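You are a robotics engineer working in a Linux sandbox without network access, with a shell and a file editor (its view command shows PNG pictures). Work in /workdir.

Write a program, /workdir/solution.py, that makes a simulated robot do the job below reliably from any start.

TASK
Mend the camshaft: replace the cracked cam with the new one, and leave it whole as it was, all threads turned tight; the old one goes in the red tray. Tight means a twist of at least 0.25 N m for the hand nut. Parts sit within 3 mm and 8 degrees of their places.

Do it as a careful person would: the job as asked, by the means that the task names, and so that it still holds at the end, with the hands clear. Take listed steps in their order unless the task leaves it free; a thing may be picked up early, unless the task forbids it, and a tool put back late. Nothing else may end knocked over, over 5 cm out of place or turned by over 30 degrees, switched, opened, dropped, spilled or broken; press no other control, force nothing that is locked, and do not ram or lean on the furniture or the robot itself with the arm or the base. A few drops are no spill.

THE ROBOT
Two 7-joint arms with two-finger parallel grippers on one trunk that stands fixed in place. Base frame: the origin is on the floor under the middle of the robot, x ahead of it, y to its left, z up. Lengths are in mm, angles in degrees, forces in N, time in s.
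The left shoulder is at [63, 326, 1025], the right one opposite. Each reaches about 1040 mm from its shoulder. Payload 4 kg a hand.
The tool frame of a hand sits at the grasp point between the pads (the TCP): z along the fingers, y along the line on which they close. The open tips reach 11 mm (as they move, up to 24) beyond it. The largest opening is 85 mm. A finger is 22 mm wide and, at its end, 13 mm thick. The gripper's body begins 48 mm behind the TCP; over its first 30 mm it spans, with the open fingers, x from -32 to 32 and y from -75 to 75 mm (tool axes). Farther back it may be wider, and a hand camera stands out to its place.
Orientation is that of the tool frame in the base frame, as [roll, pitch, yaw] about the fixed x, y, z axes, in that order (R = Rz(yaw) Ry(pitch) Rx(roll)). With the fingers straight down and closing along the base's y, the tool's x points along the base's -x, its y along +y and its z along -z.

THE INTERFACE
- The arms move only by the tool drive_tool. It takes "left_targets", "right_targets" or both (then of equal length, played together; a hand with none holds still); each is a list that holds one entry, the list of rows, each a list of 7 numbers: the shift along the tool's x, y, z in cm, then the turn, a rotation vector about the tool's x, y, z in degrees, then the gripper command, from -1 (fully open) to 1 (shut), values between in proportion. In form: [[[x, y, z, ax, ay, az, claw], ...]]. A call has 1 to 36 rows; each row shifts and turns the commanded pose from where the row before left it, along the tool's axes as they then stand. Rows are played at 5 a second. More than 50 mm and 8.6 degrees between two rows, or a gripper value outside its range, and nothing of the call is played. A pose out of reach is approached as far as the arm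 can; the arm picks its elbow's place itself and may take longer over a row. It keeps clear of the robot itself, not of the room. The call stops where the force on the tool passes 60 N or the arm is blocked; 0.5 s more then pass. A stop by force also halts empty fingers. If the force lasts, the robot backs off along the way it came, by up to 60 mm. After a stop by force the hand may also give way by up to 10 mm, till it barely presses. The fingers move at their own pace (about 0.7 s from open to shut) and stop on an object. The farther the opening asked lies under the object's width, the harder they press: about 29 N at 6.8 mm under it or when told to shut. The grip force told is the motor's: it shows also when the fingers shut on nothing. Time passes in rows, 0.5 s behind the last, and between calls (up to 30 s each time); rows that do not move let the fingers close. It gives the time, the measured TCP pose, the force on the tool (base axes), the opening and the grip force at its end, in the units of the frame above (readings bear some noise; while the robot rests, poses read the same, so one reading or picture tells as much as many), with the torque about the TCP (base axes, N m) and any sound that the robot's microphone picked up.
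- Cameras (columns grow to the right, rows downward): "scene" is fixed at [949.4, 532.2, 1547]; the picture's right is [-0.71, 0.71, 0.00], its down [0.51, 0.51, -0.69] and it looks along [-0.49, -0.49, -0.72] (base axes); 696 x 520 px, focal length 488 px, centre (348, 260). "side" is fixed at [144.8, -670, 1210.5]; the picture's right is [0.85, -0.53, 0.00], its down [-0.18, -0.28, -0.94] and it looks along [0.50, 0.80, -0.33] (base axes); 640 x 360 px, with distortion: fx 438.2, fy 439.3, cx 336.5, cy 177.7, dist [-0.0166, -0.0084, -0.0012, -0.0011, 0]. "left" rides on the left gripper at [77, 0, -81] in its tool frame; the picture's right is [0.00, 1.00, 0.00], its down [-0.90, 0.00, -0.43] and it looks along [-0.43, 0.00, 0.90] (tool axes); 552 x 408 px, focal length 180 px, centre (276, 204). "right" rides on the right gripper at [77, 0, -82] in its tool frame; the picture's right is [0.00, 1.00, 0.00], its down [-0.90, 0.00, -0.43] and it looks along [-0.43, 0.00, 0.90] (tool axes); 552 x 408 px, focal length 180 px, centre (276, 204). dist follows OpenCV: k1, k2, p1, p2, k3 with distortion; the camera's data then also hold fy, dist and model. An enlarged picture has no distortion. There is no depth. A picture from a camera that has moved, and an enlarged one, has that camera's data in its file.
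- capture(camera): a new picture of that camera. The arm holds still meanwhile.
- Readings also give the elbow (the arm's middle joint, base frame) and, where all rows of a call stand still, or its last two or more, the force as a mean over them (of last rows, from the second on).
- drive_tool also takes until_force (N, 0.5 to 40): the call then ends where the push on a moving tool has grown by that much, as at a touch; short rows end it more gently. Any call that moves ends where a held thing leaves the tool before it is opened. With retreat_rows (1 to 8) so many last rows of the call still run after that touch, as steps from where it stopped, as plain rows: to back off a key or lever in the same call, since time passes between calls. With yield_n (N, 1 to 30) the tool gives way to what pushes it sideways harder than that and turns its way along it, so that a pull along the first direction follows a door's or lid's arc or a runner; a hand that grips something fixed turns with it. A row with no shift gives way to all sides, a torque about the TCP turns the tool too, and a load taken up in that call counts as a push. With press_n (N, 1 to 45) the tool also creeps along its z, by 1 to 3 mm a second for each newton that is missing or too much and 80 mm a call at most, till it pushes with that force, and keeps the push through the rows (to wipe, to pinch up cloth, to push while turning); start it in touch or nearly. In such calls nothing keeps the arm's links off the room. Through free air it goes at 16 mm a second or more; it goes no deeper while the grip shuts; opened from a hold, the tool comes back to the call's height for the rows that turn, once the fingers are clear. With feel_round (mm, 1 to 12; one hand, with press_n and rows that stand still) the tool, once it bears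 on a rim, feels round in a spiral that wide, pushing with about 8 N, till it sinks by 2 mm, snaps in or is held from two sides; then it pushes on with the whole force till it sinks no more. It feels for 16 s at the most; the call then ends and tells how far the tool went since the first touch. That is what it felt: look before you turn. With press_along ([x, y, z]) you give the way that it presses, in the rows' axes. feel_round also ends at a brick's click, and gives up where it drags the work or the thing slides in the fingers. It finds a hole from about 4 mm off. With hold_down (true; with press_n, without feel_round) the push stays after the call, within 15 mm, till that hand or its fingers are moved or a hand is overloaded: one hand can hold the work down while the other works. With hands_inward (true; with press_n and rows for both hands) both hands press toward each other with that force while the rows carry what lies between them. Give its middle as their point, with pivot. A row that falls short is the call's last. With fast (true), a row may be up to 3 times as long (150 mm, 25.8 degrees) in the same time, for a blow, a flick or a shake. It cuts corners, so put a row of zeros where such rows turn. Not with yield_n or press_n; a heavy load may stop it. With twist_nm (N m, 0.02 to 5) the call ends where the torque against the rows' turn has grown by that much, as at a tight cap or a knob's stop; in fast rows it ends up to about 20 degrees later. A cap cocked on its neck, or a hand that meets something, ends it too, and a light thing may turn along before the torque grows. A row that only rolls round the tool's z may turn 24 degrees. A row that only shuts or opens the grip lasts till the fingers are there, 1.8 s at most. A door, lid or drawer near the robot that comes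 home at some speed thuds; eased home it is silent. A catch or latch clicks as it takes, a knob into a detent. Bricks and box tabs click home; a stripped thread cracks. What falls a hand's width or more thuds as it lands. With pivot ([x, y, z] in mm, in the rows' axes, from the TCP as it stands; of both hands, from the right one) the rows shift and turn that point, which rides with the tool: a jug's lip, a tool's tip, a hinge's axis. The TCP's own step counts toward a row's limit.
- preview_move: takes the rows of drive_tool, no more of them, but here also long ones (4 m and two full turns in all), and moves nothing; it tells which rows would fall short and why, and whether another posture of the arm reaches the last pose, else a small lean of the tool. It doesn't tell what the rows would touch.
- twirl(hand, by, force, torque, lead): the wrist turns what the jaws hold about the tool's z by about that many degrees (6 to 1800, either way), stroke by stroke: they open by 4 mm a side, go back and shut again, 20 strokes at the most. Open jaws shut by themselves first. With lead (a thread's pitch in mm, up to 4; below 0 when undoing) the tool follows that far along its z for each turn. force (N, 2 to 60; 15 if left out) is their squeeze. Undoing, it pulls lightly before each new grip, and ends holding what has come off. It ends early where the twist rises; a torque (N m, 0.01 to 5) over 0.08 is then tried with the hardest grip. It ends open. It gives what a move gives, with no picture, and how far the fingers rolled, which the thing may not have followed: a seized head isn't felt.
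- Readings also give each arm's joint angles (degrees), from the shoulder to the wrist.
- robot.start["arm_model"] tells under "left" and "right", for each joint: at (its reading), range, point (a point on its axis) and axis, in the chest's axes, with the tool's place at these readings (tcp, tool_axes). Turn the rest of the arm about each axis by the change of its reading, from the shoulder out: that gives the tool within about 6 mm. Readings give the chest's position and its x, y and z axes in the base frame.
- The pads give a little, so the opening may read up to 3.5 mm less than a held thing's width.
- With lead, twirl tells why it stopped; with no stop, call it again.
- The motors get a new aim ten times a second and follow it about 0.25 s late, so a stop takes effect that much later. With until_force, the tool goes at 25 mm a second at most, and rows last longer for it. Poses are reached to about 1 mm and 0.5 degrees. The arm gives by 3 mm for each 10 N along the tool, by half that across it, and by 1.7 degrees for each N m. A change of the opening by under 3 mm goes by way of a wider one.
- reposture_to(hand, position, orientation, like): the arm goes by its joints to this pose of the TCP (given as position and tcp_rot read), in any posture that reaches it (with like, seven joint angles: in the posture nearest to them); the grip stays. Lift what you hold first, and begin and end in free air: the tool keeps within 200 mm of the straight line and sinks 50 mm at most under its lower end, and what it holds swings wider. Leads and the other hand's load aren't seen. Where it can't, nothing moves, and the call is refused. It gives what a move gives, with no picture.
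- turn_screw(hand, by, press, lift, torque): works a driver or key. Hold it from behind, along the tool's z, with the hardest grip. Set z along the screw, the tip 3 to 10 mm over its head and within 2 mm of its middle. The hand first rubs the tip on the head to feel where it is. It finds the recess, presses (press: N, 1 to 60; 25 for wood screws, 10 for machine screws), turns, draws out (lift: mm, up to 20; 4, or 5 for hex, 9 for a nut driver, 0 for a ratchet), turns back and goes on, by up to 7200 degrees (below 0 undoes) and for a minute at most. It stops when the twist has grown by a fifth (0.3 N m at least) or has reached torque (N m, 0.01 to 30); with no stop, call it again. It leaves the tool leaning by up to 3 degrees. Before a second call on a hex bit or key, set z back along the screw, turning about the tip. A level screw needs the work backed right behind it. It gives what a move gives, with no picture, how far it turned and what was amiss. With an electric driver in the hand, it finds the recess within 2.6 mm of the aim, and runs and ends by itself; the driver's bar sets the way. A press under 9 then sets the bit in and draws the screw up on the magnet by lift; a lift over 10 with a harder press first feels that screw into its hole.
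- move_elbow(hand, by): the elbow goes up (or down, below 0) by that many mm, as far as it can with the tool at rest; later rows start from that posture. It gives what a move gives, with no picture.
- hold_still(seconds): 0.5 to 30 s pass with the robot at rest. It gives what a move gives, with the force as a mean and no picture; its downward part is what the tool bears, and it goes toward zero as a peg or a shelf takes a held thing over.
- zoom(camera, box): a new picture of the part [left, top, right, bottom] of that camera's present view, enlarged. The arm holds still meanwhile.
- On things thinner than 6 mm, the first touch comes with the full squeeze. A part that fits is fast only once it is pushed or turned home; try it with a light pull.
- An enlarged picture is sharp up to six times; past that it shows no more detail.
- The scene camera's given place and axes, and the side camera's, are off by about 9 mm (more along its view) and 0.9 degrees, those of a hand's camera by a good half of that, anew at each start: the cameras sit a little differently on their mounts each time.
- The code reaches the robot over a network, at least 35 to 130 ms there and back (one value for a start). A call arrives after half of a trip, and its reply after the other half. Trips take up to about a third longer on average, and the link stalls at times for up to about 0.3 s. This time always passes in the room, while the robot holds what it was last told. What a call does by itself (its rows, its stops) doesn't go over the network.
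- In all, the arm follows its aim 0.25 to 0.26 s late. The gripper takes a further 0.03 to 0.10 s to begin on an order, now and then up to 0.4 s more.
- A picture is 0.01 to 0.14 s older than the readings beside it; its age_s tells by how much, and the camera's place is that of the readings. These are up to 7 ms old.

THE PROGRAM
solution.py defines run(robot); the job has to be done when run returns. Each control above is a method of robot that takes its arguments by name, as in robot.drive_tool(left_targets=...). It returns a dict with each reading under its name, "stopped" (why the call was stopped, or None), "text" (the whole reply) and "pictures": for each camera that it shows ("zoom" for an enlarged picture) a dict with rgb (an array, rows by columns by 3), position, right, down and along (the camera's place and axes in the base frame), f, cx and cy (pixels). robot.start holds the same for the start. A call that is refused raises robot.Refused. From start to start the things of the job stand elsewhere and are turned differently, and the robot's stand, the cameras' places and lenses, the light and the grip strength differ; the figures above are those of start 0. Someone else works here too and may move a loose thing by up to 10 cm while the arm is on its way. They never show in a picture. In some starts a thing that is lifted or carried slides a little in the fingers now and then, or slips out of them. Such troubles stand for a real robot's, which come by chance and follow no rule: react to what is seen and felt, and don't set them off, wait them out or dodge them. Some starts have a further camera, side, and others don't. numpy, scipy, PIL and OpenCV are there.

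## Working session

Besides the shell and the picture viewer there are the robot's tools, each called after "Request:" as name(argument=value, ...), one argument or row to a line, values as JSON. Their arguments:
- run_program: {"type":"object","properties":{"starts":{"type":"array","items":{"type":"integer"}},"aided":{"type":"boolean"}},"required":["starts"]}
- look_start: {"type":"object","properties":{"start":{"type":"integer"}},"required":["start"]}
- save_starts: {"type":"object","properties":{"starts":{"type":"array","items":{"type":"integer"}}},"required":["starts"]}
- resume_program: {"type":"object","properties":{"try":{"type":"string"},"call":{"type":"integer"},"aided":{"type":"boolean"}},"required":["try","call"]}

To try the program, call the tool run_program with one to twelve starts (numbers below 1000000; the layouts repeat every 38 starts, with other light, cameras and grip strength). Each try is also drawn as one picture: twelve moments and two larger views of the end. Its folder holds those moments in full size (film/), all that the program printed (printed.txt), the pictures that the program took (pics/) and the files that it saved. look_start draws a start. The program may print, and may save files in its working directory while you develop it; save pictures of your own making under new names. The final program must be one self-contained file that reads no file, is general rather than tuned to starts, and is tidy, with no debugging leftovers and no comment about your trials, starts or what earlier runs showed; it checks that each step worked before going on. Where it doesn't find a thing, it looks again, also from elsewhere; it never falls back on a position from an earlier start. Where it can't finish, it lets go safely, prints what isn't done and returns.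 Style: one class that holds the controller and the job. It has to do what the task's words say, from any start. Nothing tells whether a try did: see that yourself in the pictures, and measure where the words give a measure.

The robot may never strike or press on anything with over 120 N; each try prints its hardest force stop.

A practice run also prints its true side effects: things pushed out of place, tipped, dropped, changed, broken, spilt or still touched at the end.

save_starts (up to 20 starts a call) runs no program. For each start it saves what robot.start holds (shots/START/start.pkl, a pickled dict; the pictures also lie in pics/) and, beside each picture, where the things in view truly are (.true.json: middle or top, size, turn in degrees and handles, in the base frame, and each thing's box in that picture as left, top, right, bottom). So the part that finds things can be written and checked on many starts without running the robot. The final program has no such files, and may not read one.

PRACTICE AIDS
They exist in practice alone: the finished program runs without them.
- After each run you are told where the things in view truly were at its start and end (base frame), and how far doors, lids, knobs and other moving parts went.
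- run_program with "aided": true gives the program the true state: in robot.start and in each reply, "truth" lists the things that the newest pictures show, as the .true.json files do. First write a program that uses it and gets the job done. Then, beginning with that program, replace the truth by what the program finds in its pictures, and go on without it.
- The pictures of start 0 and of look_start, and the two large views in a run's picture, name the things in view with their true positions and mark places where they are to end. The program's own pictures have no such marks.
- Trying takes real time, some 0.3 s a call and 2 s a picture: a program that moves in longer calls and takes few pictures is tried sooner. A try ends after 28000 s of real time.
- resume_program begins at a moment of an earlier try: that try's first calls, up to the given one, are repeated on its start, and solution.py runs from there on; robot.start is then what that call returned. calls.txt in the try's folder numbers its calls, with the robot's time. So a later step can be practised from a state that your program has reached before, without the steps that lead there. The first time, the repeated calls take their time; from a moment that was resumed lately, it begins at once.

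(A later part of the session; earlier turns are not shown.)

```bash
cd /workdir && sed -n 420,830p solution.py
```

```text
    def ground(self, points):
        """Height of what lies under these points: the table, the plate or the tray's floor."""
        on_plate = (np.abs((points - self.base) @ turn(UP, self.nose))[..., :2] < PLATE_HALF).all(-1)
        return self.table + PLATE_TOP * on_plate + TRAY_FLOOR * self.in_tray(points)

    @staticmethod
    def hull(opening):
        """Points that fill the hand and cover the wrist, in the tool frame."""
        pad, tip = opening / 2, tip_reach(opening)
        boxes = [(-20, 20, -44, 44, -100, -47), (-55, -31, -17, 17, -120, -80), (65, 99, -13, 13, -116, -81),
                 (-38, 38, -38, 38, -150, -100), (38, 78, -45, 45, -165, -137)]
        for s in (1, -1):
            boxes += [(-11, 11, s * pad, s * (pad + 13), tip - 40, tip), (-9, 9, s * 62, s * 76, -95, -30),
                      (-14, 14, s * (pad + 4), s * (pad + 33), tip - 57, tip - 38)]
        return np.vstack([lattice(box) for box in boxes] + [WRIST_HULL])

    @staticmethod
    def beside(points, prism):
        """Level distance of points from a prism."""
        top, yaw, half, rounding = prism
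        return np.linalg.norm(np.maximum(np.abs((points - top) @ turn(UP, yaw))[..., :2] - half, 0), axis=-1) - rounding

    def clearance(self, points, prisms, terrain=True):
        """Least gap between the points and the prisms, or what rises behind the bare table."""
        gap = np.inf
        behind = points[(points - self.base) @ heading(self.nose) < -40]
        if terrain and self.inland is not None and len(behind):
            rise = np.minimum(-2.5 * (self.charted(self.inland, behind) + 10), 280)
            gap = np.min(behind[:, 2] - self.table - rise, where=rise > 0, initial=gap)
        for prism in prisms:
            gap = min(gap, np.maximum(self.beside(points, prism), points[:, 2] - prism[0][2]).min())
        return gap

    def route(self, goal):
        """Poses on a low, clear way to a goal: up, across and down or, with a load, aslant beside the shaft."""
        hand, start = self.hand, self.aim[self.hand]
        points, prisms = self.hull(self.now[hand + '_opening']), self.obstacles()

        def free(a, b):
            swept = np.vstack([points @ r.T + p for p, r in self.path(hand, a, b, 12, 8)])
            return self.clearance(swept, prisms) > 10 and swept[:, 2].min() > self.table + 20

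        if self.held:
            points = np.vstack([points, rims(self.held, compose(self.hold, (-2 * UP, np.eye(3))))])
            low, high = sorted((start, goal), key=lambda pose: pose[0][2])
            for aside in (40, 55, 70, 90) if self.on_axis(compose(high, self.hold)[0]) else ():
                corner = (high[0] + aside * heading(bearing(low[0] - high[0])), high[1])
                if free(start, corner) and free(corner, goal):
                    return [corner, goal]
        for z in np.arange(min(start[0][2], goal[0][2], self.table + 290), self.table + 300, 10.0):
            over = [raised(end, max(z - end[0][2], 0)) for end in (start, goal)]
            if free(*over):
                break
        return [o for o, end in zip(over, (start, goal)) if o[0][2] > end[0][2] + 1] + [goal]

    def travel(self, goal):
        hand, stops = self.hand, [self.aim[self.hand]] + self.route(goal)
        self.follow(hand, [p for a, b in zip(stops, stops[1:]) for p in self.path(hand, a, b, 40.0, 8.0, eased=True)])
    # ------------------------------------------------------------------ pictures

    def view_of(self, picture, camera):
        """A picture with its camera's pose, corrected by that camera's calibration."""
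        axes = Rotation.from_matrix(np.column_stack([picture[k] for k in ('right', 'down', 'along')])).as_matrix()
        view = dict(camera=camera, rgb=picture['rgb'], f=picture['f'],
                    centre=np.array([picture['cx'], picture['cy']]) - 0.5,
                    told=(picture['position'] + self.offset(camera), axes))
        return self.mounted(view, self.mount.get(camera, np.zeros(6)))

    @staticmethod
    def mounted(view, error):
        eye, axes = compose(view['told'], (error[:3], from_rotvec(error[3:])))
        return dict(view, eye=eye, axes=axes)

    @staticmethod
    def project(view, points):
        local = (points - view['eye']) @ view['axes']
        return view['f'] * local[..., :2] / np.maximum(local[..., 2:], 1e-3) + view['centre']

    @staticmethod
    def on_plane(view, pixel, z):
        ray = view['axes'] @ np.r_[(np.asarray(pixel) - view['centre']) / view['f'], 1.0]
        return view['eye'] + ray * (z - view['eye'][2]) / ray[2]

    @staticmethod
    def sample(image, pixels):
        """Values of an image at these pixels."""
        count = pixels.size // 2
        padded = np.zeros((count // 1024 + 1, 1024, 2), np.float32)
        padded.reshape(-1, 2)[:count] = np.clip(pixels, -1e4, 1e4).reshape(-1, 2)
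        values = cv2.remap(image, padded, None, cv2.INTER_LINEAR).reshape((-1,) + image.shape[2:])
        return values[:count].reshape(pixels.shape[:-1] + image.shape[2:])

    @staticmethod
    def grid(middle, half, cell, z):
        steps = np.arange(-half, half + cell / 2, cell)
        x, y = np.meshgrid(middle[0] + steps, middle[1] + steps)
        return np.stack([x, y, np.full_like(x, z)], -1)

    @staticmethod
    def tinted(view, colour):
        """Mask of the pixels of a strong colour."""
        r, g, b = np.moveaxis(cv2.GaussianBlur(view['rgb'].astype(np.float32), (0, 0), 0.7), -1, 0)
        if colour == 'blue':
            return (b > 1.45 * r + 6) & (b > 1.25 * g)
        if colour == 'red':
            return (r > 1.7 * g + 8) & (r > 1.6 * b + 8) & (g < 1.45 * b + 6)
        return (np.minimum(r, g) > 1.45 * b + 15) & (g > 0.8 * r)

    @staticmethod
    def slopes(rgb, sigma):
        """Gradients of the log brightness per colour, and the level of their noise."""
        image = cv2.GaussianBlur(np.log(rgb.astype(np.float32) + 25), (0, 0), sigma)
        gx, gy = (cv2.Sobel(image, cv2.CV_32F, *d) / 8 for d in ((1, 0), (0, 1)))
        floor = np.percentile(np.sqrt((gx ** 2 + gy ** 2).sum(-1))[::3, ::3], 35)
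        return gx, gy, max(float(floor), 0.002 / sigma)

    def directions(self, rgb, sigma):
        """Edge direction as a doubled-angle vector whose length saturates with the contrast."""
        gx, gy, noise = self.slopes(rgb, sigma)
        xx, yy, xy = (gx * gx).sum(-1), (gy * gy).sum(-1), (gx * gy).sum(-1)
        return np.dstack([xx - yy, 2 * xy]) / (xx + yy + (4 * noise) ** 2)[..., None]

    # ------------------------------------------------------------------ fitting a part to a picture

    @staticmethod
    def edges(part, pose, eye, spacing=1.5):
        """Points and tangents, in the part's frame, of the edges that face the eye."""
        eye = pose[1].T @ (eye - pose[0])
        top = part['height'] * UP
        over, under = eye[2] > top[2], eye[2] < 0

        def off_axis(points, z):
            """How far from the axis the lines of sight from these points pass that height."""
            through = (points + (eye - points) * np.clip((z - points[:, 2:]) / (eye[2] - points[:, 2:]), 0, 1))[:, :2]
            return np.abs(through).max(1) if part['keyed'] else np.linalg.norm(through, axis=1)

        rim, rim_way = contour(part['outline'], spacing)
        bore, bore_way = contour(part['bore'], spacing)
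        foot = rim + part['skirt'] * UP
        sight = eye - foot
        turned = (np.cross(rim_way, UP) * sight).sum(1) / np.linalg.norm(sight, axis=1)
        flank, lit = turned > 0.12, (off_axis(bore, top[2]) < part['bore'].max() - 0.8) & (part['skirt'] == 0)
        lines = [(part['face'] * rim + top, rim_way, flank | over), (bore + top, bore_way, over),
                 (bore, bore_way, lit | under),
                 (foot, rim_way, flank | (under & (off_axis(foot, 0.0) > NUT_HUB * (part['skirt'] > 0))))]
        grazed = np.flatnonzero(turned * np.roll(turned, 1) < 0) if abs(pose[1][2, 2]) < 0.7 else []
        heights = np.arange(spacing / 2, top[2], spacing)[:, None] * UP
        lines += [(rim[k] + heights, UP + 0 * heights, heights[:, 2] > part['skirt']) for k in grazed]
        if part['skirt']:
            hub, hub_way = contour(circle(NUT_HUB), spacing)
            lines.append((hub, hub_way, under | ((off_axis(hub, part['skirt']) > 22) & (hub @ eye > NUT_HUB ** 2))))
            for side in (NUT_HUB * heading(bearing(rim[k])) + heights for k in grazed):
                shown = (eye[2] < part['skirt']) | (off_axis(side, part['skirt']) > 22)
                lines.append((side, UP + 0 * side, shown & (side[:, 2] < part['skirt'])))
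        return tuple(np.vstack([line[k][np.broadcast_to(line[2], len(line[k]))] for line in lines]) for k in (0, 1))

    def outline_in(self, view, points, tangents):
        pixels = self.project(view, points)
        way = self.project(view, points + 0.1 * tangents) - pixels
        way /= np.linalg.norm(way, axis=-1, keepdims=True) + 1e-9
        return pixels, np.stack([way[..., 1], -way[..., 0]], -1)

    def past_shaft(self, view, points):
        """Which of these points the shaft does not hide."""
        sight, off = view['eye'] - points, (self.base - points)[:, :2]
        nearest = (sight[:, :2] * off).sum(1) / (sight[:, :2] ** 2).sum(1)
        below = (self.table + STUD_TOP - points[:, 2]) / sight[:, 2]
        return (below < 0) | (np.linalg.norm(np.clip(nearest, 0, below)[:, None] * sight[:, :2] - off, axis=1) > 10.5)

    def refine(self, view, slopes, part, pose, freedom):
        """Pull a pose onto the nearest edges. freedom: columns of allowed shifts and turns, scaled by their spread."""
        gx, gy, noise = slopes
        scale = view['f'] / np.linalg.norm(pose[0] - view['eye'])
        start, state, quality = pose, np.zeros(freedom.shape[1]), 0.0
        pivot = start[0] + start[1] @ (part['height'] / 2 * UP)

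        def posed(values):
            step = freedom @ values
            position, rotation = swung(start, pivot, cv2.Rodrigues(np.radians(step[3:]))[0])
            return position + step[:3], rotation

        for reach in (2.5, 2.0, 1.5, 1.2, 1.2, 1.2):
            pose = posed(state)
            points, tangents = self.edges(part, pose, view['eye'])
            shown = self.past_shaft(view, points @ pose[1].T + pose[0])
            points, tangents = (points[shown], tangents[shown]) if shown.mean() > 0.45 else (points, tangents)
            pixels, normals = self.outline_in(view, points @ pose[1].T + pose[0], tangents @ pose[1].T)
            span = max(reach * scale, 3.0)
            offsets = np.linspace(-span, span, 41)
            probes = pixels[:, None] + offsets[None, :, None] * normals[:, None]
            across = np.linalg.norm(self.sample(gx, probes) * normals[:, None, :1] +
                                    self.sample(gy, probes) * normals[:, None, 1:], axis=-1)
            best = np.argmax(across * np.exp(-0.7 * (offsets / span) ** 2), axis=1)
            strength = across[np.arange(len(best)), best]
            contrast = strength ** 2 / (strength ** 2 + (3 * noise) ** 2 + np.median(across, axis=1) ** 2)
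            miss, tolerance = offsets[best], max(0.3 * scale, 0.8)
            support = contrast * np.exp(-0.5 * (miss / tolerance) ** 2)
            share = np.linalg.det(support * normals.T @ normals) / np.linalg.det(normals.T @ normals)
            quality = float(np.sqrt(abs(share)))
            nudged = [posed(state + 1e-3 * e) for e in np.eye(len(state))]
            jacobian = np.column_stack([((self.project(view, points @ r.T + p) - pixels) * normals).sum(1) / 1e-3
                                        for p, r in nudged])
            step = np.zeros(len(state))
            for width in (span / 2, span / 3, span / 4):
                weight = contrast / (1 + ((miss - jacobian @ step) / width) ** 2) ** 2 / (3 * tolerance) ** 2
                step = np.linalg.solve(jacobian.T @ (weight[:, None] * jacobian) + np.eye(len(state)),
                                       jacobian.T @ (weight * miss) - state)
            state = state + step
        return posed(state), quality

    def agreement(self, view, field, part, pose, shifts):
        """How well a picture's edges follow the part's, all directions weighed evenly, for each shift of a pose."""
        points, tangents = self.edges(part, pose, view['eye'], 3.0)
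        points = points @ pose[1].T + pose[0]
        across, down = self.outline_in(view, points, tangents @ pose[1].T)[1].T
        ways = np.column_stack([across ** 2 - down ** 2, 2 * across * down])
        even = np.maximum(1 - ways @ np.linalg.solve(ways.T @ ways + np.eye(2), ways.sum(0)), 0.05)
        seen = self.sample(field, self.project(view, shifts[:, None] + points))
        return seen.reshape(len(shifts), -1) @ (ways * even[:, None] / even.sum()).ravel()

    def fit(self, view, part, guess, rotations, pivot, shifts, freedom):
        """Best pose of the part, and its quality from 0 to 1, from the guess and its likeliest turns and shifts."""
        scale = view['f'] / np.linalg.norm(guess[0] - view['eye'])
        field = self.directions(view['rgb'], max(0.7 * scale, 1.0))
        turned = [swung(guess, pivot, rotation) for rotation in rotations]
        angles = np.minimum(np.linalg.norm(rotvec(rotations), axis=1), 30)
        score = np.array([self.agreement(view, field, part, pose, shifts) for pose in turned]) - 0.003 * angles[:, None]
        marks = np.array([[0, 0, part['height']], [0, 0, 0], [3 * part['lobe'], 0, 0]])
        pixels = np.array([self.project(view, shifts[:, None] + marks @ r.T + p) for p, r in turned])
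        starts, t = [guess], angles.argmin()
        for _ in range(6):
            s = score[t].argmax()
            starts.append((turned[t][0] + shifts[s], turned[t][1]))
            score[np.linalg.norm(pixels - pixels[t, s], axis=-1).max(-1) < 2.5 * scale] = -1
            t = score.max(1).argmax()
        slopes = self.slopes(view['rgb'], max(0.15 * scale, 0.8))
        return max((self.refine(view, slopes, part, start, freedom) for start in starts),
                   key=lambda found: found[1] - 0.001 * min(np.linalg.norm(rotvec(found[0][1] @ guess[1].T)), 30))

    def fit_resting(self, view, part, guess, spread, swing):
        """Fit a part that lies level within a spread (mm) and a swing (degrees) of the guess."""
        turnable = part['keyed'] or abs(guess[1][2, 2]) < 0.7
        spins = [turn(UP, a) for a in (np.arange(-swing, swing + 1, 6.0) if turnable else [0.0])]
        shifts = self.grid((0, 0), spread, 2.0, 0.0).reshape(-1, 3)
        return self.fit(view, part, guess, spins, middle_of(part, guess), shifts,
                        np.diag([5, 5, 0.5, 0.3, 0.3, 8.0 * turnable]))

    def fit_leaning(self, view, part, guess, swing):
        """Fit a part that may lean on something."""
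        leans = [np.eye(3)] + [turn(heading(a), tilt) for tilt in (14, 28, 42) for a in range(0, 360, 45)]
        spins = np.arange(-swing, swing + 1, 12.0) if part['keyed'] or abs(guess[1][2, 2]) < 0.7 else [0.0]
        rotations = [lean @ turn(UP, a) for lean in leans for a in spins]
        return self.fit(view, part, guess, rotations, middle_of(part, guess),
                        self.grid((0, 0), 10, 2.0, 0.0).reshape(-1, 3), np.diag([6, 6, 6, 10, 10, 8]))

    def fit_held(self, view, part, guess, tool):
        """Fit a part that may have slid or swivelled between the pads."""
        closing, axis = tool[1][:, 1], guess[1][:, 2]
        rotations = [turn(closing, pitch) @ turn(axis, spin)
                     for pitch in range(-24, 25, 6) for spin in ((-8, 0, 8) if part['keyed'] else (0,))]
        shifts = np.array([ahead * np.cross(closing, UP) - down * UP
                           for ahead in range(-12, 13, 2) for down in range(-4, 13, 2)])
        freedom = np.zeros((6, 6))
        freedom[:3, :3] = tool[1] * [4.0, 1.0, 4.0]
        freedom[3:, 3:] = np.column_stack([6 * closing, 0.7 * np.cross(closing, axis), 6.0 * part['keyed'] * axis])
        slid = self.fit(view, part, guess, rotations, guess[0] + (part['grip'] + 7) * axis, shifts, freedom)
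        firm = self.fit_resting(view, part, guess, 2, 6)
        return firm if firm[1] > slid[1] - 0.05 else slid

    # ------------------------------------------------------------------ finding the fixture and the tray

    def spot_plate(self, views):
        """Rough middle of the blue plate on the table: the place and height on which the views agree."""
        masks = [self.tinted(view, 'blue').astype(np.float32) for view in views]
        radius = np.linalg.norm(self.grid((0, 0), 128, 8.0, 0.0), axis=-1)
        inner, outer = (radius < 68) & (radius > 30), (radius > 90) & (radius < 128)
        kernel = (inner / inner.sum() - 2 * outer / outer.sum()).astype(np.float32)
        best = (0.0, None)
        for z in np.arange(600.0, 950.0, 10.0):
            cells = self.grid((500, 0), 800, 8.0, z)
            score = sum(np.maximum(cv2.filter2D(self.sample(mask, self.project(view, cells)), -1, kernel), 0)
                        for view, mask in zip(views, masks))
            if score.max() > best[0]:
                best = (score.max(), cells.reshape(-1, 3)[score.argmax()] - PLATE_TOP * UP)
        return best[1] if best[0] > 0.75 else None

    def bolts_in(self, view):
        """Pixels of the bolt heads: round gaps of the right size in the blue."""
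        blue = self.tinted(view, 'blue')
        blue = ndimage.binary_closing(blue, iterations=1)
        labels, _ = ndimage.label(ndimage.binary_fill_holes(blue) & ~blue)
        found = []
        for k, box in enumerate(ndimage.find_objects(labels), 1):
            rows, columns = np.nonzero(ndimage.binary_fill_holes(labels[box] == k))
            pixel = np.array([columns.mean() + box[1].start, rows.mean() + box[0].start])
            here, right, below = (self.on_plane(view, pixel + d, self.table + BOLTS[0, 2])
                                  for d in ((0, 0), (1, 0), (0, 1)))
            spots = np.outer(columns, right - here) + np.outer(rows, below - here)
            radii = 2 * np.sqrt(np.linalg.eigvalsh(np.cov(spots[:, :2].T))) if len(rows) > 20 else np.zeros(2)
            if radii[0] > 5.0 and radii[1] < 8.5 and radii[1] < 1.3 * radii[0]:
                found.append(pixel)
        return found

    def spot_tray(self, views):
        """Pose of the red tray: the rectangle that is red both at the height of its rim and of its foot."""
        cells = self.grid(self.base, 720, 4.0, self.table)
        red = 0.0
        for view in views:
            mask = self.tinted(view, 'red').astype(np.float32)
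            red = np.maximum(red, np.minimum(*(self.sample(mask, self.project(view, cells + z * UP))
                                               for z in (TRAY_FLOOR, TRAY_RIM))))
        best = (0.0, None)
        for yaw in np.arange(0, 180, 3.0):
            beyond = (np.abs(self.grid((0, 0), 120, 4.0, 0.0) @ turn(UP, yaw))[..., :2] - TRAY_HALF).max(-1)
            inside, rim, outside = beyond < 0, (beyond < 0) & (beyond > -10), (beyond > 1) & (beyond < 20)
            kernel = 0.4 * inside / inside.sum() + 0.6 * rim / rim.sum() - 3 * outside / outside.sum()
            score = cv2.filter2D(red, -1, kernel.astype(np.float32))
            if score.max() > best[0]:
                best = (score.max(), (cells.reshape(-1, 3)[score.argmax()], turn(UP, yaw)))
        return best[1] if best[0] > 0.4 else None

    def map_table(self, views):
        """Add to the chart of the bare table: how far each place is from its borders and from anything on it."""
        bare, known = np.zeros(self.room.shape, bool), self.room > 0
        for view in views:
            gx, gy, noise = self.slopes(view['rgb'], 1.6)
            smooth = np.sqrt((gx ** 2 + gy ** 2).sum(-1)) < max(3.5 * noise, 0.016)
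            smooth = ndimage.binary_erosion(smooth & ~self.tinted(view, 'red'), iterations=2)
            bare |= self.sample(smooth.astype(np.float32), self.project(view, self.cells)) > 0.9
        labels, _ = ndimage.label(ndimage.binary_erosion(bare, iterations=3))
        known_table = known | (np.linalg.norm(self.cells - self.base, axis=-1) < 140)
        votes = np.bincount(labels[known_table & (labels > 0)], minlength=2)
        bare &= ndimage.binary_dilation(np.isin(labels, np.flatnonzero(votes > 0.15 * votes.sum())), iterations=4)
        self.room = 4 * ndimage.distance_transform_edt(bare | known)

    def map_borders(self):
        """Chart how far each place lies inside the table's borders; what stands on the table counts as table."""
        standing = np.min([self.beside(self.cells, prism) for prism in self.obstacles() if prism[3] < 30], axis=0) < 18
        table = (self.room > 0) | standing | (np.linalg.norm(self.cells - self.base, axis=-1) < 110)
        table = ndimage.binary_fill_holes(ndimage.binary_closing(table, iterations=3))
        self.inland = 4 * (ndimage.distance_transform_edt(table) - ndimage.distance_transform_edt(~table))

    def charted(self, chart, points):
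        columns, rows = np.clip(np.round((points[:, :2] - self.cells[0, 0, :2]) / 4), 0, len(chart) - 1).astype(int).T
        return chart[rows, columns]

    def likely_places(self, view, part):
        """Where a picture shows something like the part, at rest or hanging on the shaft, as (score, pose)."""
        field = self.directions(view['rgb'], 1.4)
        busy = cv2.blur(np.linalg.norm(field, axis=-1), (41, 41))
        reach = np.min([np.linalg.norm((self.cells - self.shoulder[h])[..., :2], axis=-1) for h in HANDS], axis=0)
        cells = self.cells[(self.inland > -30) & (reach < 990)]
        cells[:, 2] = self.ground(cells)
        pixels = self.project(view, cells + part['height'] / 2 * UP)
        cells = cells[(self.sample(busy, pixels) > 0.22) & (np.linalg.norm(cells - self.base, axis=1) > 38)]
        tiles = np.unique(cells[:, :2] // 56, axis=0, return_inverse=True)[1]
        stack = max([p['seat'] + p['height'] for p in self.parts if p['where'] == 'shaft'] + [self.spare['seat']])
        groups = [cells[tiles == k] for k in np.unique(tiles)]
        groups += [self.base + np.outer(np.arange(z, min(z + 32, STUD_TOP), 2.0), UP)
                   for z in np.arange(stack, STUD_TOP, 32)]
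        period = 360 if part['skirt'] or part['keyed'] else 180
        stances = [[turn(UP, yaw) for yaw in (range(0, 360, 8) if part['keyed'] else [0])],
                   [turn(UP, yaw) @ part['side'] for yaw in range(0, period, 10)]]
        if part['skirt']:
            stances[0].append(turn([1, 0, 0], 180))
        found = []
        for spots, rotations in itertools.product(groups, stances):
            middle = spots.mean(0)
            score = np.array([self.agreement(view, field, part, resting(part, r, middle), spots - middle)
                              for r in rotations])
            r, s = np.unravel_index(score.argmax(), score.shape)
            pose = resting(part, rotations[r], spots[s])
            if score[r, s] > 0.35:
                inland = self.charted(self.inland, spots[[s]])[0] > 0
                found.append((score[r, s] + 0.15 * inland + 0.15 * self.has_colour(view, part, pose), pose))
        return found

    def has_colour(self, view, part, pose):
        """Whether the part's colour shows at this pose, judged against the table's."""
        if abs(pose[1][2, 2]) > 0.7:
            ring = contour(part['outline'], 3.0)[0] * max(0.82, 13.5 / np.abs(part['outline']).max())
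            points = (ring + (part['height'] if pose[1][2, 2] > 0 else part['skirt']) * UP) @ pose[1].T + pose[0]
        else:
            lengths = np.linspace(part['skirt'] + 2, part['height'] - 2, 9)
            points = pose[0] + np.outer(lengths, pose[1][:, 2]) + part['width'] / 2 * UP
        samples = (self.sample(view['rgb'], self.project(view, points)) + 10.0) / self.tone[view['camera']]
        red, green, blue = np.median(samples, axis=0)
        colour = 'brown' if red > 1.3 * blue else 'dark' if green < 0.6 else 'pale'
        return colour in part['colour'] and red < 1.9 * green and np.mean(samples[:, 2] > 1.7 * samples[:, 0]) < 0.2

    def look(self, point, size, hand=None):
        """An enlarged picture from a hand's camera of a patch of that size round a point."""
        hand = hand or self.hand
        height, width = self.first[hand]['rgb'].shape[:2]
        view = self.mounted(dict(self.first[hand], told=compose(self.pose(hand), self.lens[hand])),
                            self.mount.get(hand, np.zeros(6)))
        depth = max((point - view['eye']) @ view['axes'][:, 2], 20.0)
        half = np.clip(view['f'] * size / 2 / depth, height / 12, height / 2 - 1) * np.array([width / height, 1.0])
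        middle = np.clip(self.project(view, point), half, [width, height] - half)
        box = np.round(np.r_[middle - half, middle + half]).astype(int).tolist()
        return self.view_of(self.robot.zoom(camera=hand, box=box)['pictures']['zoom'], hand)

    def find_fixture(self):
        """Find the plate from where the hands stand, else from a fan of other places."""
        views = list(self.first.values())
        for azimuth in (None, 0, 35, -35):
            if azimuth is not None:
                for hand, side in zip(HANDS, (0, 0) if azimuth == 0 else (10, -10)):
                    lookout = self.shoulder[hand] + 400 * heading(azimuth + side) + 170 * UP
                    self.reposture(hand, (lookout, attitude(azimuth + side, 20)), False)
```

```bash
cd /workdir && sed -n 830,1200p solution.py
```

```text
                    self.reposture(hand, (lookout, attitude(azimuth + side, 20)), False)
                views = [self.view_of(self.robot.capture(camera=c)['pictures'][c], c) for c in ('scene',) + HANDS]
            self.base = self.spot_plate(views)
            if self.base is not None:
                self.nose = bearing(self.chest[0] - self.base)
                return
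        raise RuntimeError('the camshaft is nowhere to be seen')

    def calibrate(self, hand):
        """Look at the plate's bolts from several sides to fix the plate's pose and the camera's mounting."""
        outward = self.outward(hand, self.base)
        far = np.linalg.norm((self.base - self.shoulder[hand])[:2]) > 800
        goals = []
        for azimuth, tilt, roll in ((0, 0, 0), (30, 0, -45), (0, 14, 0), (-30, 0, 45), (0, -8, 70), (0, -8, -70)):
            rotation = attitude(outward + azimuth / (1 + far), tilt + (58 if far else 24)) @ turn(UP, roll)
            goals.append((self.base + (150 if far else 110) * UP - 145 * rotation[:, 2], rotation))
        goals = [g for g in goals if self.posture(hand, g, far) is not None]
        if len(goals) < 3:
            raise RuntimeError(f'the {hand} hand cannot get a look at the plate')
        self.engage(hand, far, goals[:1])
        views, sightings = [], []
        for goal in goals:
            if self.in_reach(hand, self.route(goal)):
                self.travel(goal)
                views.append(self.look(self.base + 10 * UP, 200 if self.mount else 250))
                sightings += self.sight_bolts(views[-1])
                self.adjust(hand, sightings)
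            if len(sightings) >= 13 and len(views) >= 4:
                break
        if len(sightings) < 8:
            raise RuntimeError(f'the {hand} camera does not show the bolts of the plate')
        views = [self.mounted(view, self.mount[hand]) for view in views]
        self.read_arrow(views)
        ring = self.base + contour(circle(100), 5.0)[0]
        colours = np.vstack([self.sample(view['rgb'], self.project(view, ring)) for view in views])
        self.tone[hand] = np.median(colours[colours.min(1) > 0.35 * colours.max()], axis=0) + 10.0
        self.fixture[hand] = self.base
        self.aim = {h: self.pose(h) for h in HANDS}

    def sight_bolts(self, view):
        """The bolts in a picture, each as (view, place on the plate, pixel)."""
        pixels = self.bolts_in(view)
        spots = np.array([self.on_plane(view, p, self.table + BOLTS[0, 2]) for p in pixels]).reshape(-1, 3)
        if not self.mount:
            pairs = [(a, b) for a, b in itertools.combinations(spots, 2) if abs(np.linalg.norm(a - b) - 150) < 18]
            if not pairs:
                return []
            misfits = [np.abs(np.linalg.norm(spots - (a + b) / 2, axis=1) - 75).clip(0, 15).sum() for a, b in pairs]
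            a, b = pairs[np.argmin(misfits)]
            self.base = np.r_[(a + b)[:2] / 2, self.table]
            self.nose += wrap(bearing(a - b) - 45 - self.nose, 90)
        gaps = [np.linalg.norm(BOLTS @ turn(UP, self.nose).T + self.base - spot, axis=1) for spot in spots]
        return [(view, BOLTS[gap.argmin()], pixel) for pixel, gap in zip(pixels, gaps) if gap.min() < 22]

    def adjust(self, hand, sightings):
        """Least squares over the bolt sightings for the plate's pose and the camera's mounting error."""
        def misses(values):
            out = [(self.project(self.mounted(view, values[4:]), values[:3] + turn(UP, values[3]) @ bolt) - pixel)
                   * 300 / view['f'] / 0.15 for view, bolt, pixel in sightings]
            return np.concatenate(out + [values[4:] / [6, 6, 6, 0.6, 0.6, 0.6]])

        if len(sightings) >= 2:
            values = least_squares(misses, np.r_[self.base, self.nose, self.mount.get(hand, np.zeros(6))]).x
            values = least_squares(misses, values, loss='cauchy', f_scale=2.0).x
            self.base, self.nose, self.mount[hand] = values[:3], float(values[3]), values[4:]

    def read_arrow(self, views):
        """Settle which side of the plate carries the yellow arrow, along which the noses lie."""
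        patch = self.grid((52, 0), 8, 1.0, PLATE_TOP)
        masks = [self.tinted(view, 'yellow').astype(np.float32) for view in views]
        votes = [sum(self.sample(mask, self.project(view, self.base + patch @ turn(UP, self.nose + 90 * k).T)).mean()
                     for view, mask in zip(views, masks)) for k in range(4)]
        if max(votes) > 0.15:
            self.nose = wrap(self.nose + 90 * int(np.argmax(votes)))
        elif not self.fixture:
            raise RuntimeError('the arrow on the plate is not to be seen')

    def overlook(self, aside, far=False):
        """Pictures of the table from high above, that far to the left of the camshaft; far: of the table's back."""
        ahead, left = heading(self.nose + 180), heading(self.nose - 90)
        middle = self.base + aside * left
        for hand in sorted(HANDS, key=lambda h: np.linalg.norm(self.shoulder[h] - middle)):
            for back in (150, 230):
                goal = (middle - back * ahead + 320 * UP, attitude(self.nose + 180, 38 if far else 22))
                if self.posture(hand, goal, False) is not None and self.engage(hand, False, [goal]):
                    self.travel(goal)
                    self.fingers(85)
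                    return [self.look(middle + side * left + (300 if far else 30) * ahead, 520) for side in (-210, 210)]
        return []

    def survey(self):
        """Find the fixture, calibrate both hands on it, and chart the table with the tray and the new cam."""
        self.find_fixture()
        for hand in sorted(HANDS, key=lambda h: -np.linalg.norm(self.shoulder[h] - self.base)):
            if hand not in self.fixture:
                self.calibrate(hand)
        views = self.overlook(0)
        if not views:
            raise RuntimeError('neither hand can get a view of the table')
        self.cells = self.grid(self.base, 720, 4.0, self.table)
        self.room = np.zeros(self.cells.shape[:2])
        self.map_table(views)
        self.tray = self.spot_tray(views)
        self.map_borders()
        self.identify(self.spare, views)

    def sight(self, part, guess):
        """A close look at a part that lies about as guessed. Returns its pose and the quality of the fit.

        The nut may be either way up; its underside shows fainter edges. A pose that dips into the ground counts less.
        """
        view, known, ranked = self.look(middle_of(part, guess), 125), part['where'] is not None, []
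        starts = [(guess, 0.0), (upturned(part, guess), 0.04 * known)][:1 + (part is self.nut)]
        fits = [(*self.fit_resting(view, part, start, 10, 18 if known else 180), doubt) for start, doubt in starts]
        if part['where'] in (None, 'astray') or max(fit[1] for fit in fits) < 0.5:
            fits += [(*self.fit_leaning(view, part, start, 12 if known else 180), doubt + 0.06)
                     for start, doubt in starts]
        for pose, quality, doubt in fits:
            points, quality = rims(part, pose), quality * (1.2 if part is self.nut and pose[1][2, 2] < -0.7 else 1.0)
            dip = np.clip((self.ground(points) - points[:, 2]).max() - 2, 0, 5)
            ranked.append((quality - doubt - 0.03 * dip, pose, quality))
        _, pose, quality = max(ranked, key=lambda fit: fit[0])
        return pose, quality * (self.has_colour(view, part, pose) and not self.taken(part, pose))

    def taken(self, part, pose):
        """Whether the shaft or another part is known to fill this place."""
        middle = pose[0] + part['height'] / 2 * pose[1][:, 2]
        gaps = [(middle - self.place_of(p)[0] - p['height'] / 2 * UP, p['height'])
                for p in self.parts if p is not part and p['where']]
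        if abs(pose[1][2, 2]) < 0.7:
            gaps.append((middle - self.base - STUD_TOP / 2 * UP, STUD_TOP))
        return any(np.linalg.norm(gap[:2]) < 22 and abs(gap[2]) < height / 2 + 1 for gap, height in gaps)

    def note(self, part, pose, quality):
        """Note how a part was seen to lie: on its seat, in the tray, flat on the table, or astray."""
        level, yaw = pose[1][2, 2] > 0.99, bearing(pose[1][:, 0])
        above = pose[0][2] - self.table
        if quality < 0.38:
            part['where'] = None
        elif self.on_axis(pose[0]):
            seated = level and -5 < above - part['seat'] < (13 if part is self.nut else 5)
            aligned = not part['keyed'] or abs(wrap(yaw - self.nose)) < 15
            part.update(where='shaft' if seated and aligned else 'astray', pose=pose)
        elif part is self.cracked and self.in_tray(middle_of(part, pose)):
            part.update(where='tray', pose=pose)
        elif level and abs(above) < 5 and self.ground(pose[0]) == self.table and part['where'] != 'astray':
            part.update(where='table', pose=(pose[0] - above * UP, turn(UP, yaw)))
        else:
            part.update(where='astray', pose=pose)

    def identify(self, part, views):
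        """Take a closer look at what resembles the part in these pictures, and note where it is.

        A place that has been followed up before counts less.
        """
        found = [entry for view in views for entry in self.likely_places(view, part)]
        looked, best, rank = [], None, -np.inf
        for _, guess in sorted(found, key=lambda entry: -entry[0]):
            mark = np.r_[middle_of(part, guess), 20 * guess[1][2, 2]]
            if not self.taken(part, guess) and all(np.linalg.norm(mark - other) > 14 for other in looked):
                looked.append(mark)
                pose, quality = self.sight(part, guess)
                doubt = 0.1 * sum(np.linalg.norm(middle_of(part, pose) - lead) < 50 for lead in part['leads'])
                if quality > 0.45 and quality - doubt > rank:
                    best, rank = (pose, quality), quality - doubt
            if rank > 0.58 or len(looked) == 10:
                break
        if best:
            part['leads'].append(middle_of(part, best[0]))
            self.note(part, *best)
        return part['where'] is not None

    def search(self, part):
        """Look for a part from above, first where it was last."""
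        last = 0.0 if part['pose'] is None else (part['pose'][0] - self.base) @ heading(self.nose - 90)
        for aside, far in ((0.6 * last, False), (260, False), (-260, False), (-200, True), (200, True), (0, False)):
            views = self.overlook(aside, far)
            if far:
                self.map_table(views)
                self.map_borders()
            if self.identify(part, views):
                return
        raise RuntimeError(f"the {part['name']} is nowhere to be seen")

    def find_tray(self):
        """Look for the red tray from above."""
        for aside in (0, -260, 260):
            self.tray = self.spot_tray(self.overlook(aside))
            if self.tray:
                return
        raise RuntimeError('the red tray is nowhere to be seen')

    # ------------------------------------------------------------------ planning

    @staticmethod
    def grasp(part, position, style, azimuth):
        """Tool pose whose pads meet an upright part on its axis, with the finger tips at its grip height."""
        tilt, higher = style
        rotation, inset = attitude(azimuth, tilt), 11 * np.clip(tilt / 45, -1, 1)
        height = part['grip'] + higher + (11 - abs(inset)) * np.sin(np.radians(abs(tilt)))
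        return position + height * UP - rotation @ [-inset, 0, tip_reach(part['width'])], rotation

    def headroom(self, position):
        """How far a part rises from this place before it moves sideways."""
        return self.table + STUD_TOP + 14 - position[2] if self.on_axis(position) else TRAY_RIM + 12

    def strain(self, part, position, manner, azimuths):
        """Rough cost of grasps at a place from several azimuths: the arm's twist and stretch, and places it shuns."""
        hand, _, (tilt, higher) = manner
        off = np.abs(wrap(azimuths - self.outward(hand, position)))
        lean, angles = np.radians(tilt), np.radians(azimuths)
        along = np.sin(lean) * np.column_stack([np.cos(angles), np.sin(angles), 0 * angles]) - np.cos(lean) * UP
        wrists = position + (30 + self.headroom(position)) * UP - (WRIST + 20) * along
        reach = np.linalg.norm(wrists - self.shoulder[hand], axis=1)
        allowed = not self.on_axis(position) or (tilt in part['tilts'] and not higher)
        possible = allowed & (reach < 740) & (off <= (140 if tilt < 30 else 105 - tilt))
        shunned = sum(max(1.5 - np.linalg.norm(position - spot) / 100, 0) for h, spot in part['shun'] if h == hand)
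        return np.where(possible, off / (90 - tilt) + np.maximum(reach - 630, 0) / 60 + shunned, np.inf)

    def hindrance(self, part, position, manner, azimuth):
        """Further cost of one grasp, from the gap round the open hand; infinite where the arm cannot take it."""
        hand, flipped, style = manner
        tool = self.grasp(part, position, style, azimuth)
        prisms = [p for p in self.obstacles(but=part) if p[0][2] > position[2] + part['grip'] + style[1] - 1]
        gap = self.clearance(self.hull(part['width'] + WIDE) @ tool[1].T + tool[0], prisms)
        lifts = (0, self.headroom(position), max(self.table + 170 - tool[0][2], 0))
        room = self.elbow_room(hand, tool, tool)
        if gap < 3 or room < 0 or any(self.posture(hand, raised(tool, z), flipped) is None for z in lifts):
            return np.inf
        return max(11 - gap, 0) / 1.5 + max(40 - room, 0) / 20 + self.repeats(part, tool)

    @staticmethod
    def repeats(part, tool):
        """Cost of a grasp that is much like those that have failed on this part."""
        return sum(max(4 - np.linalg.norm(rotvec(tool[1].T @ other)) / 12, 0) for other in part['tried'])

    def elbow_room(self, hand, start, goal):
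        """Room to spare between the arm and either shoulder on the straight way between two tool poses."""
        own, across = self.shoulder[hand], (self.shoulder[OTHER[hand]] - self.shoulder[hand])[:2]
        arms = np.array([(p - WRIST * r[:, 2] - own)[:2] for p, r in self.path(hand, start, goal, 60, 45)])
        lengths = np.linalg.norm(arms, axis=1)
        nearest = arms * np.clip(arms @ across / lengths ** 2, 0, 1)[:, None]
        return min(lengths.min() - 245, np.linalg.norm(nearest - across, axis=1).min() - 140)

    def spots(self, part):
        """Places on the bare table, clear of everything else, as (cost, position), best first."""
        cells = self.cells[::3, ::3][self.room[::3, ::3] > 42]
        cells = cells[np.linalg.norm(cells - self.base, axis=1) < 460]
        exposed = np.maximum(110 - self.charted(self.inland, cells), 0)
        costs = np.linalg.norm(cells - self.base, axis=1) / 90 + exposed / 35
        prisms, spots = self.obstacles(but=part), []
        for k in np.argsort(costs):
            position = np.r_[cells[k, :2], self.table]
            if (len(spots) < 36 and all(np.linalg.norm(position - other) > 50 for _, other in spots)
                    and self.clearance(position[None] - 200 * UP, prisms, terrain=False) > 68 + part['lobe']):
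                spots.append((costs[k], position))
        return spots

    def plans(self, part, where):
        """First legs of the cheapest ways to take a part somewhere, regrasping on the table where need be.

        The search runs over places and yaws in steps of 10 degrees, and checks a grasp in full only once a way uses it.
        A leg is (hand, flipped wrist, style, azimuth at the start, kind of goal, pose there, azimuth there).
        """
        start = self.place_of(part)
        places = [(None, 0.0, start[0])] + [('table', *spot) for spot in self.spots(part)]
        if where == 'shaft':
            places.append((where, 0.0, self.seat_of(part)[0]))
        elif where == 'tray':
            places += [(where, abs(x) / 30, self.tray[0] + self.tray[1] @ [x, 0, TRAY_FLOOR]) for x in (0, -15, 15)]
        kinds, tolls, positions = (np.array(column) for column in zip(*places))
        manners = [(h, f, s) for h in HANDS for f in (False, True) for s in STYLES if s[0] >= 30 or not f]
        steps = np.arange(36)
        twists = steps[np.abs(wrap(10 * steps, 180)) <= 20] if part['keyed'] else steps
        first = int(round((bearing(start[1][:, 0]) - self.nose) / 10)) % 36
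        azimuths = np.tile(self.nose + 10.0 * steps, (len(places), 1))
        azimuths[0] += wrap(bearing(start[1][:, 0]) - azimuths[0, first])
        cost = np.array([[self.strain(part, p, m, a) for m in manners] for p, a in zip(positions, azimuths)])
        effort = np.array([4 + STYLES[s] + 0.8 * (h != self.hand) + 1.5 * (f != (s[0] > 45)) for h, f, s in manners])
        holding = effort[:, None] + part['keyed'] * (wrap(10 * twists, 180) / 18) ** 2
        askew = np.where((steps == 0) | (where != 'shaft'), 0.0, np.inf if part['keyed'] else 3.0)
        final = np.where(kinds == where, tolls, np.inf)[:, None] + askew
        checked = set()
        while True:
            to_go, levels = final, []
            for _ in range(3):
                put = cost[:, :, None] + to_go[:, None, (steps - twists[:, None]) % 36]
                take = cost[:, :, (steps + twists[:, None]) % 36] + (put.min((0, 3)) + holding)[..., None]
                to_go = np.minimum(final, take.min((1, 2)) + np.where(kinds == 'table', tolls, np.inf)[:, None])
                levels.insert(0, (take, put))
            if take[0, :, :, first].min() == np.inf:
                return
            place, yaw, grasps = 0, first, []
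            for take, put in levels:
                m, t = np.unravel_index(take[place, :, :, yaw].argmin(), holding.shape)
                goal, a = np.unravel_index(put[:, m, t].argmin(), azimuths.shape)
                grasps += [(place, m, (yaw + twists[t]) % 36), (goal, m, a)]
                place, yaw = goal, (a - twists[t]) % 36
                if final[place, yaw] < np.inf:
                    break
            for p, m, a in set(grasps) - checked:
                cost[p, m, a] += self.hindrance(part, positions[p], manners[m], azimuths[p, a])
            tools = [self.grasp(part, positions[p], manners[m][2], azimuths[p, a]) for p, m, a in grasps]
            for k in range(0, len(grasps), 2):
                if self.elbow_room(manners[grasps[k][1]][0], *tools[k:k + 2]) < 0:
                    cost[grasps[k if kinds[grasps[k + 1][0]] == 'shaft' else k + 1]] = np.inf
            if checked.issuperset(grasps) and all(cost[grasp] < np.inf for grasp in grasps):
                (_, m, a), (goal, _, b) = grasps[:2]
                pose = (positions[goal], turn(UP, azimuths[goal, b] - azimuths[0, a]) @ start[1])
                yield *manners[m], azimuths[0, a], kinds[goal], pose, azimuths[goal, b]
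                cost[0, m] += 2.0
                cost[goal, m] += 1.0
            checked.update(grasps)

    def awkwardness(self, part, tool, span):
        """Cost of a tool pose from the gaps round the open hand; infinite where it would touch something."""
        points = self.hull(span + NARROW) @ tool[1].T + tool[0]
        prisms, floor = self.obstacles(but=part), self.table + TRAY_FLOOR * self.in_tray(tool[0])
        if points[:, 2].min() < floor + 1.5 or self.clearance(points, prisms) < 1.5:
            return np.inf
        gap = self.clearance(points, [p for p in prisms if p[0][2] > points[:, 2].min()])
        return max(12 - gap, 0) / 1.5 if gap > 3 else np.inf

    def stretch(self, hand, flipped, tool):
        """Cost of a tool pose for an arm: how far it twists and stretches; infinite where it cannot."""
        if any(self.posture(hand, raised(tool, z), flipped) is None for z in (0, 50)):
            return np.inf
        reach = np.linalg.norm(tool[0] - WRIST * tool[1][:, 2] - self.shoulder[hand])
        return (abs(wrap(facing(tool[1]) - self.outward(hand, tool[0]))) / 70 + max(reach - 630, 0) / 60
                + 0.8 * (hand != self.hand) + 1.0 * (flipped != self.flipped(hand))
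                + max(-self.elbow_room(hand, tool, tool), 0) / 20)

    def holds(self, part, only=None):
        """Grasps on a part however it lies, each as (cost, the part's pose, the tool's pose, width between the pads).

        Steep and endwise grasps on a lying part cost more, since it has to be laid down and taken anew after them.
        """
        pose, lying = part['pose'], abs(part['pose'][1][2, 2]) < 0.7
        reverse = upturned(part, pose)
        ends, tilts = [(pose, pose)], (-25, -15, -7, 0, 15, 30, 45, 55, 65) + (78, 90, 105) * int(lying)
        if pose[1][2, 2] < -0.7:
            ends, tilts = [(pose, reverse)], (-25, -30)
        elif lying and part is not self.nut:
            ends.append((reverse, reverse))
        sides = [(0.0, 0.0, a) for a in range(0, 360, 15) if not part['keyed'] or abs(wrap(a, 180)) <= 15]
        if part['keyed']:
            sides += [(part['lobe'], 3.5 * lying, a) for a in ((73, -73) if lying else (90, -90))]
        elif lying and not only:
            sides += [(0.0, -4.0, a) for a in range(0, 360, 15)]
        choices = itertools.product(ends, only or tilts, (0.0, 5.0), sides)
        for (end, frame), tilt, higher, (along, deeper, azimuth) in choices:
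            span = part['width'] + 2 * along
            point = along * heading(0) + (deeper + np.clip((tilt - 65) / 3, 0, 7)) * heading(azimuth)
            tool = compose(frame, self.grasp(dict(part, width=span), point, (tilt, higher), azimuth))
            yield abs(tilt - 15) / 40 + higher / 3 + along / 10 + 6 * (deeper < 0) + 10 * (tilt > 65), end, tool, span
        if lying and not part['keyed'] and not only:
            foot, lengthwise = middle_of(part, pose) - part['width'] / 2 * UP, bearing(pose[1][:, 2])
            for tilt, side in itertools.product((-20, 0, 15, 30, 45, 55), (90, -90)):
                tool = self.grasp(dict(width=part['height'], grip=3.0), foot, (tilt, 0.0), lengthwise + side)
                yield 12 + abs(tilt) / 40, pose, tool, part['height']

    def rescues(self, part):
        """Ways to take a part that leans, lies on its side or is hemmed in, best first, with those tried before last.

        Each is (hand, flipped wrist, the part's pose, the tool's pose, width between the pads).
        """
        grasps = [(cost + 3 * abs(tool[1][2, 1]) + self.repeats(part, tool) + self.awkwardness(part, tool, span),
                   end, tool, span)
                  for cost, end, tool, span in self.holds(part) if tool[1][2, 2] < -0.35 and abs(tool[1][2, 1]) < 0.45]
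        ways = []
        for cost, end, tool, span in sorted(grasps, key=lambda grasp: grasp[0]):
```

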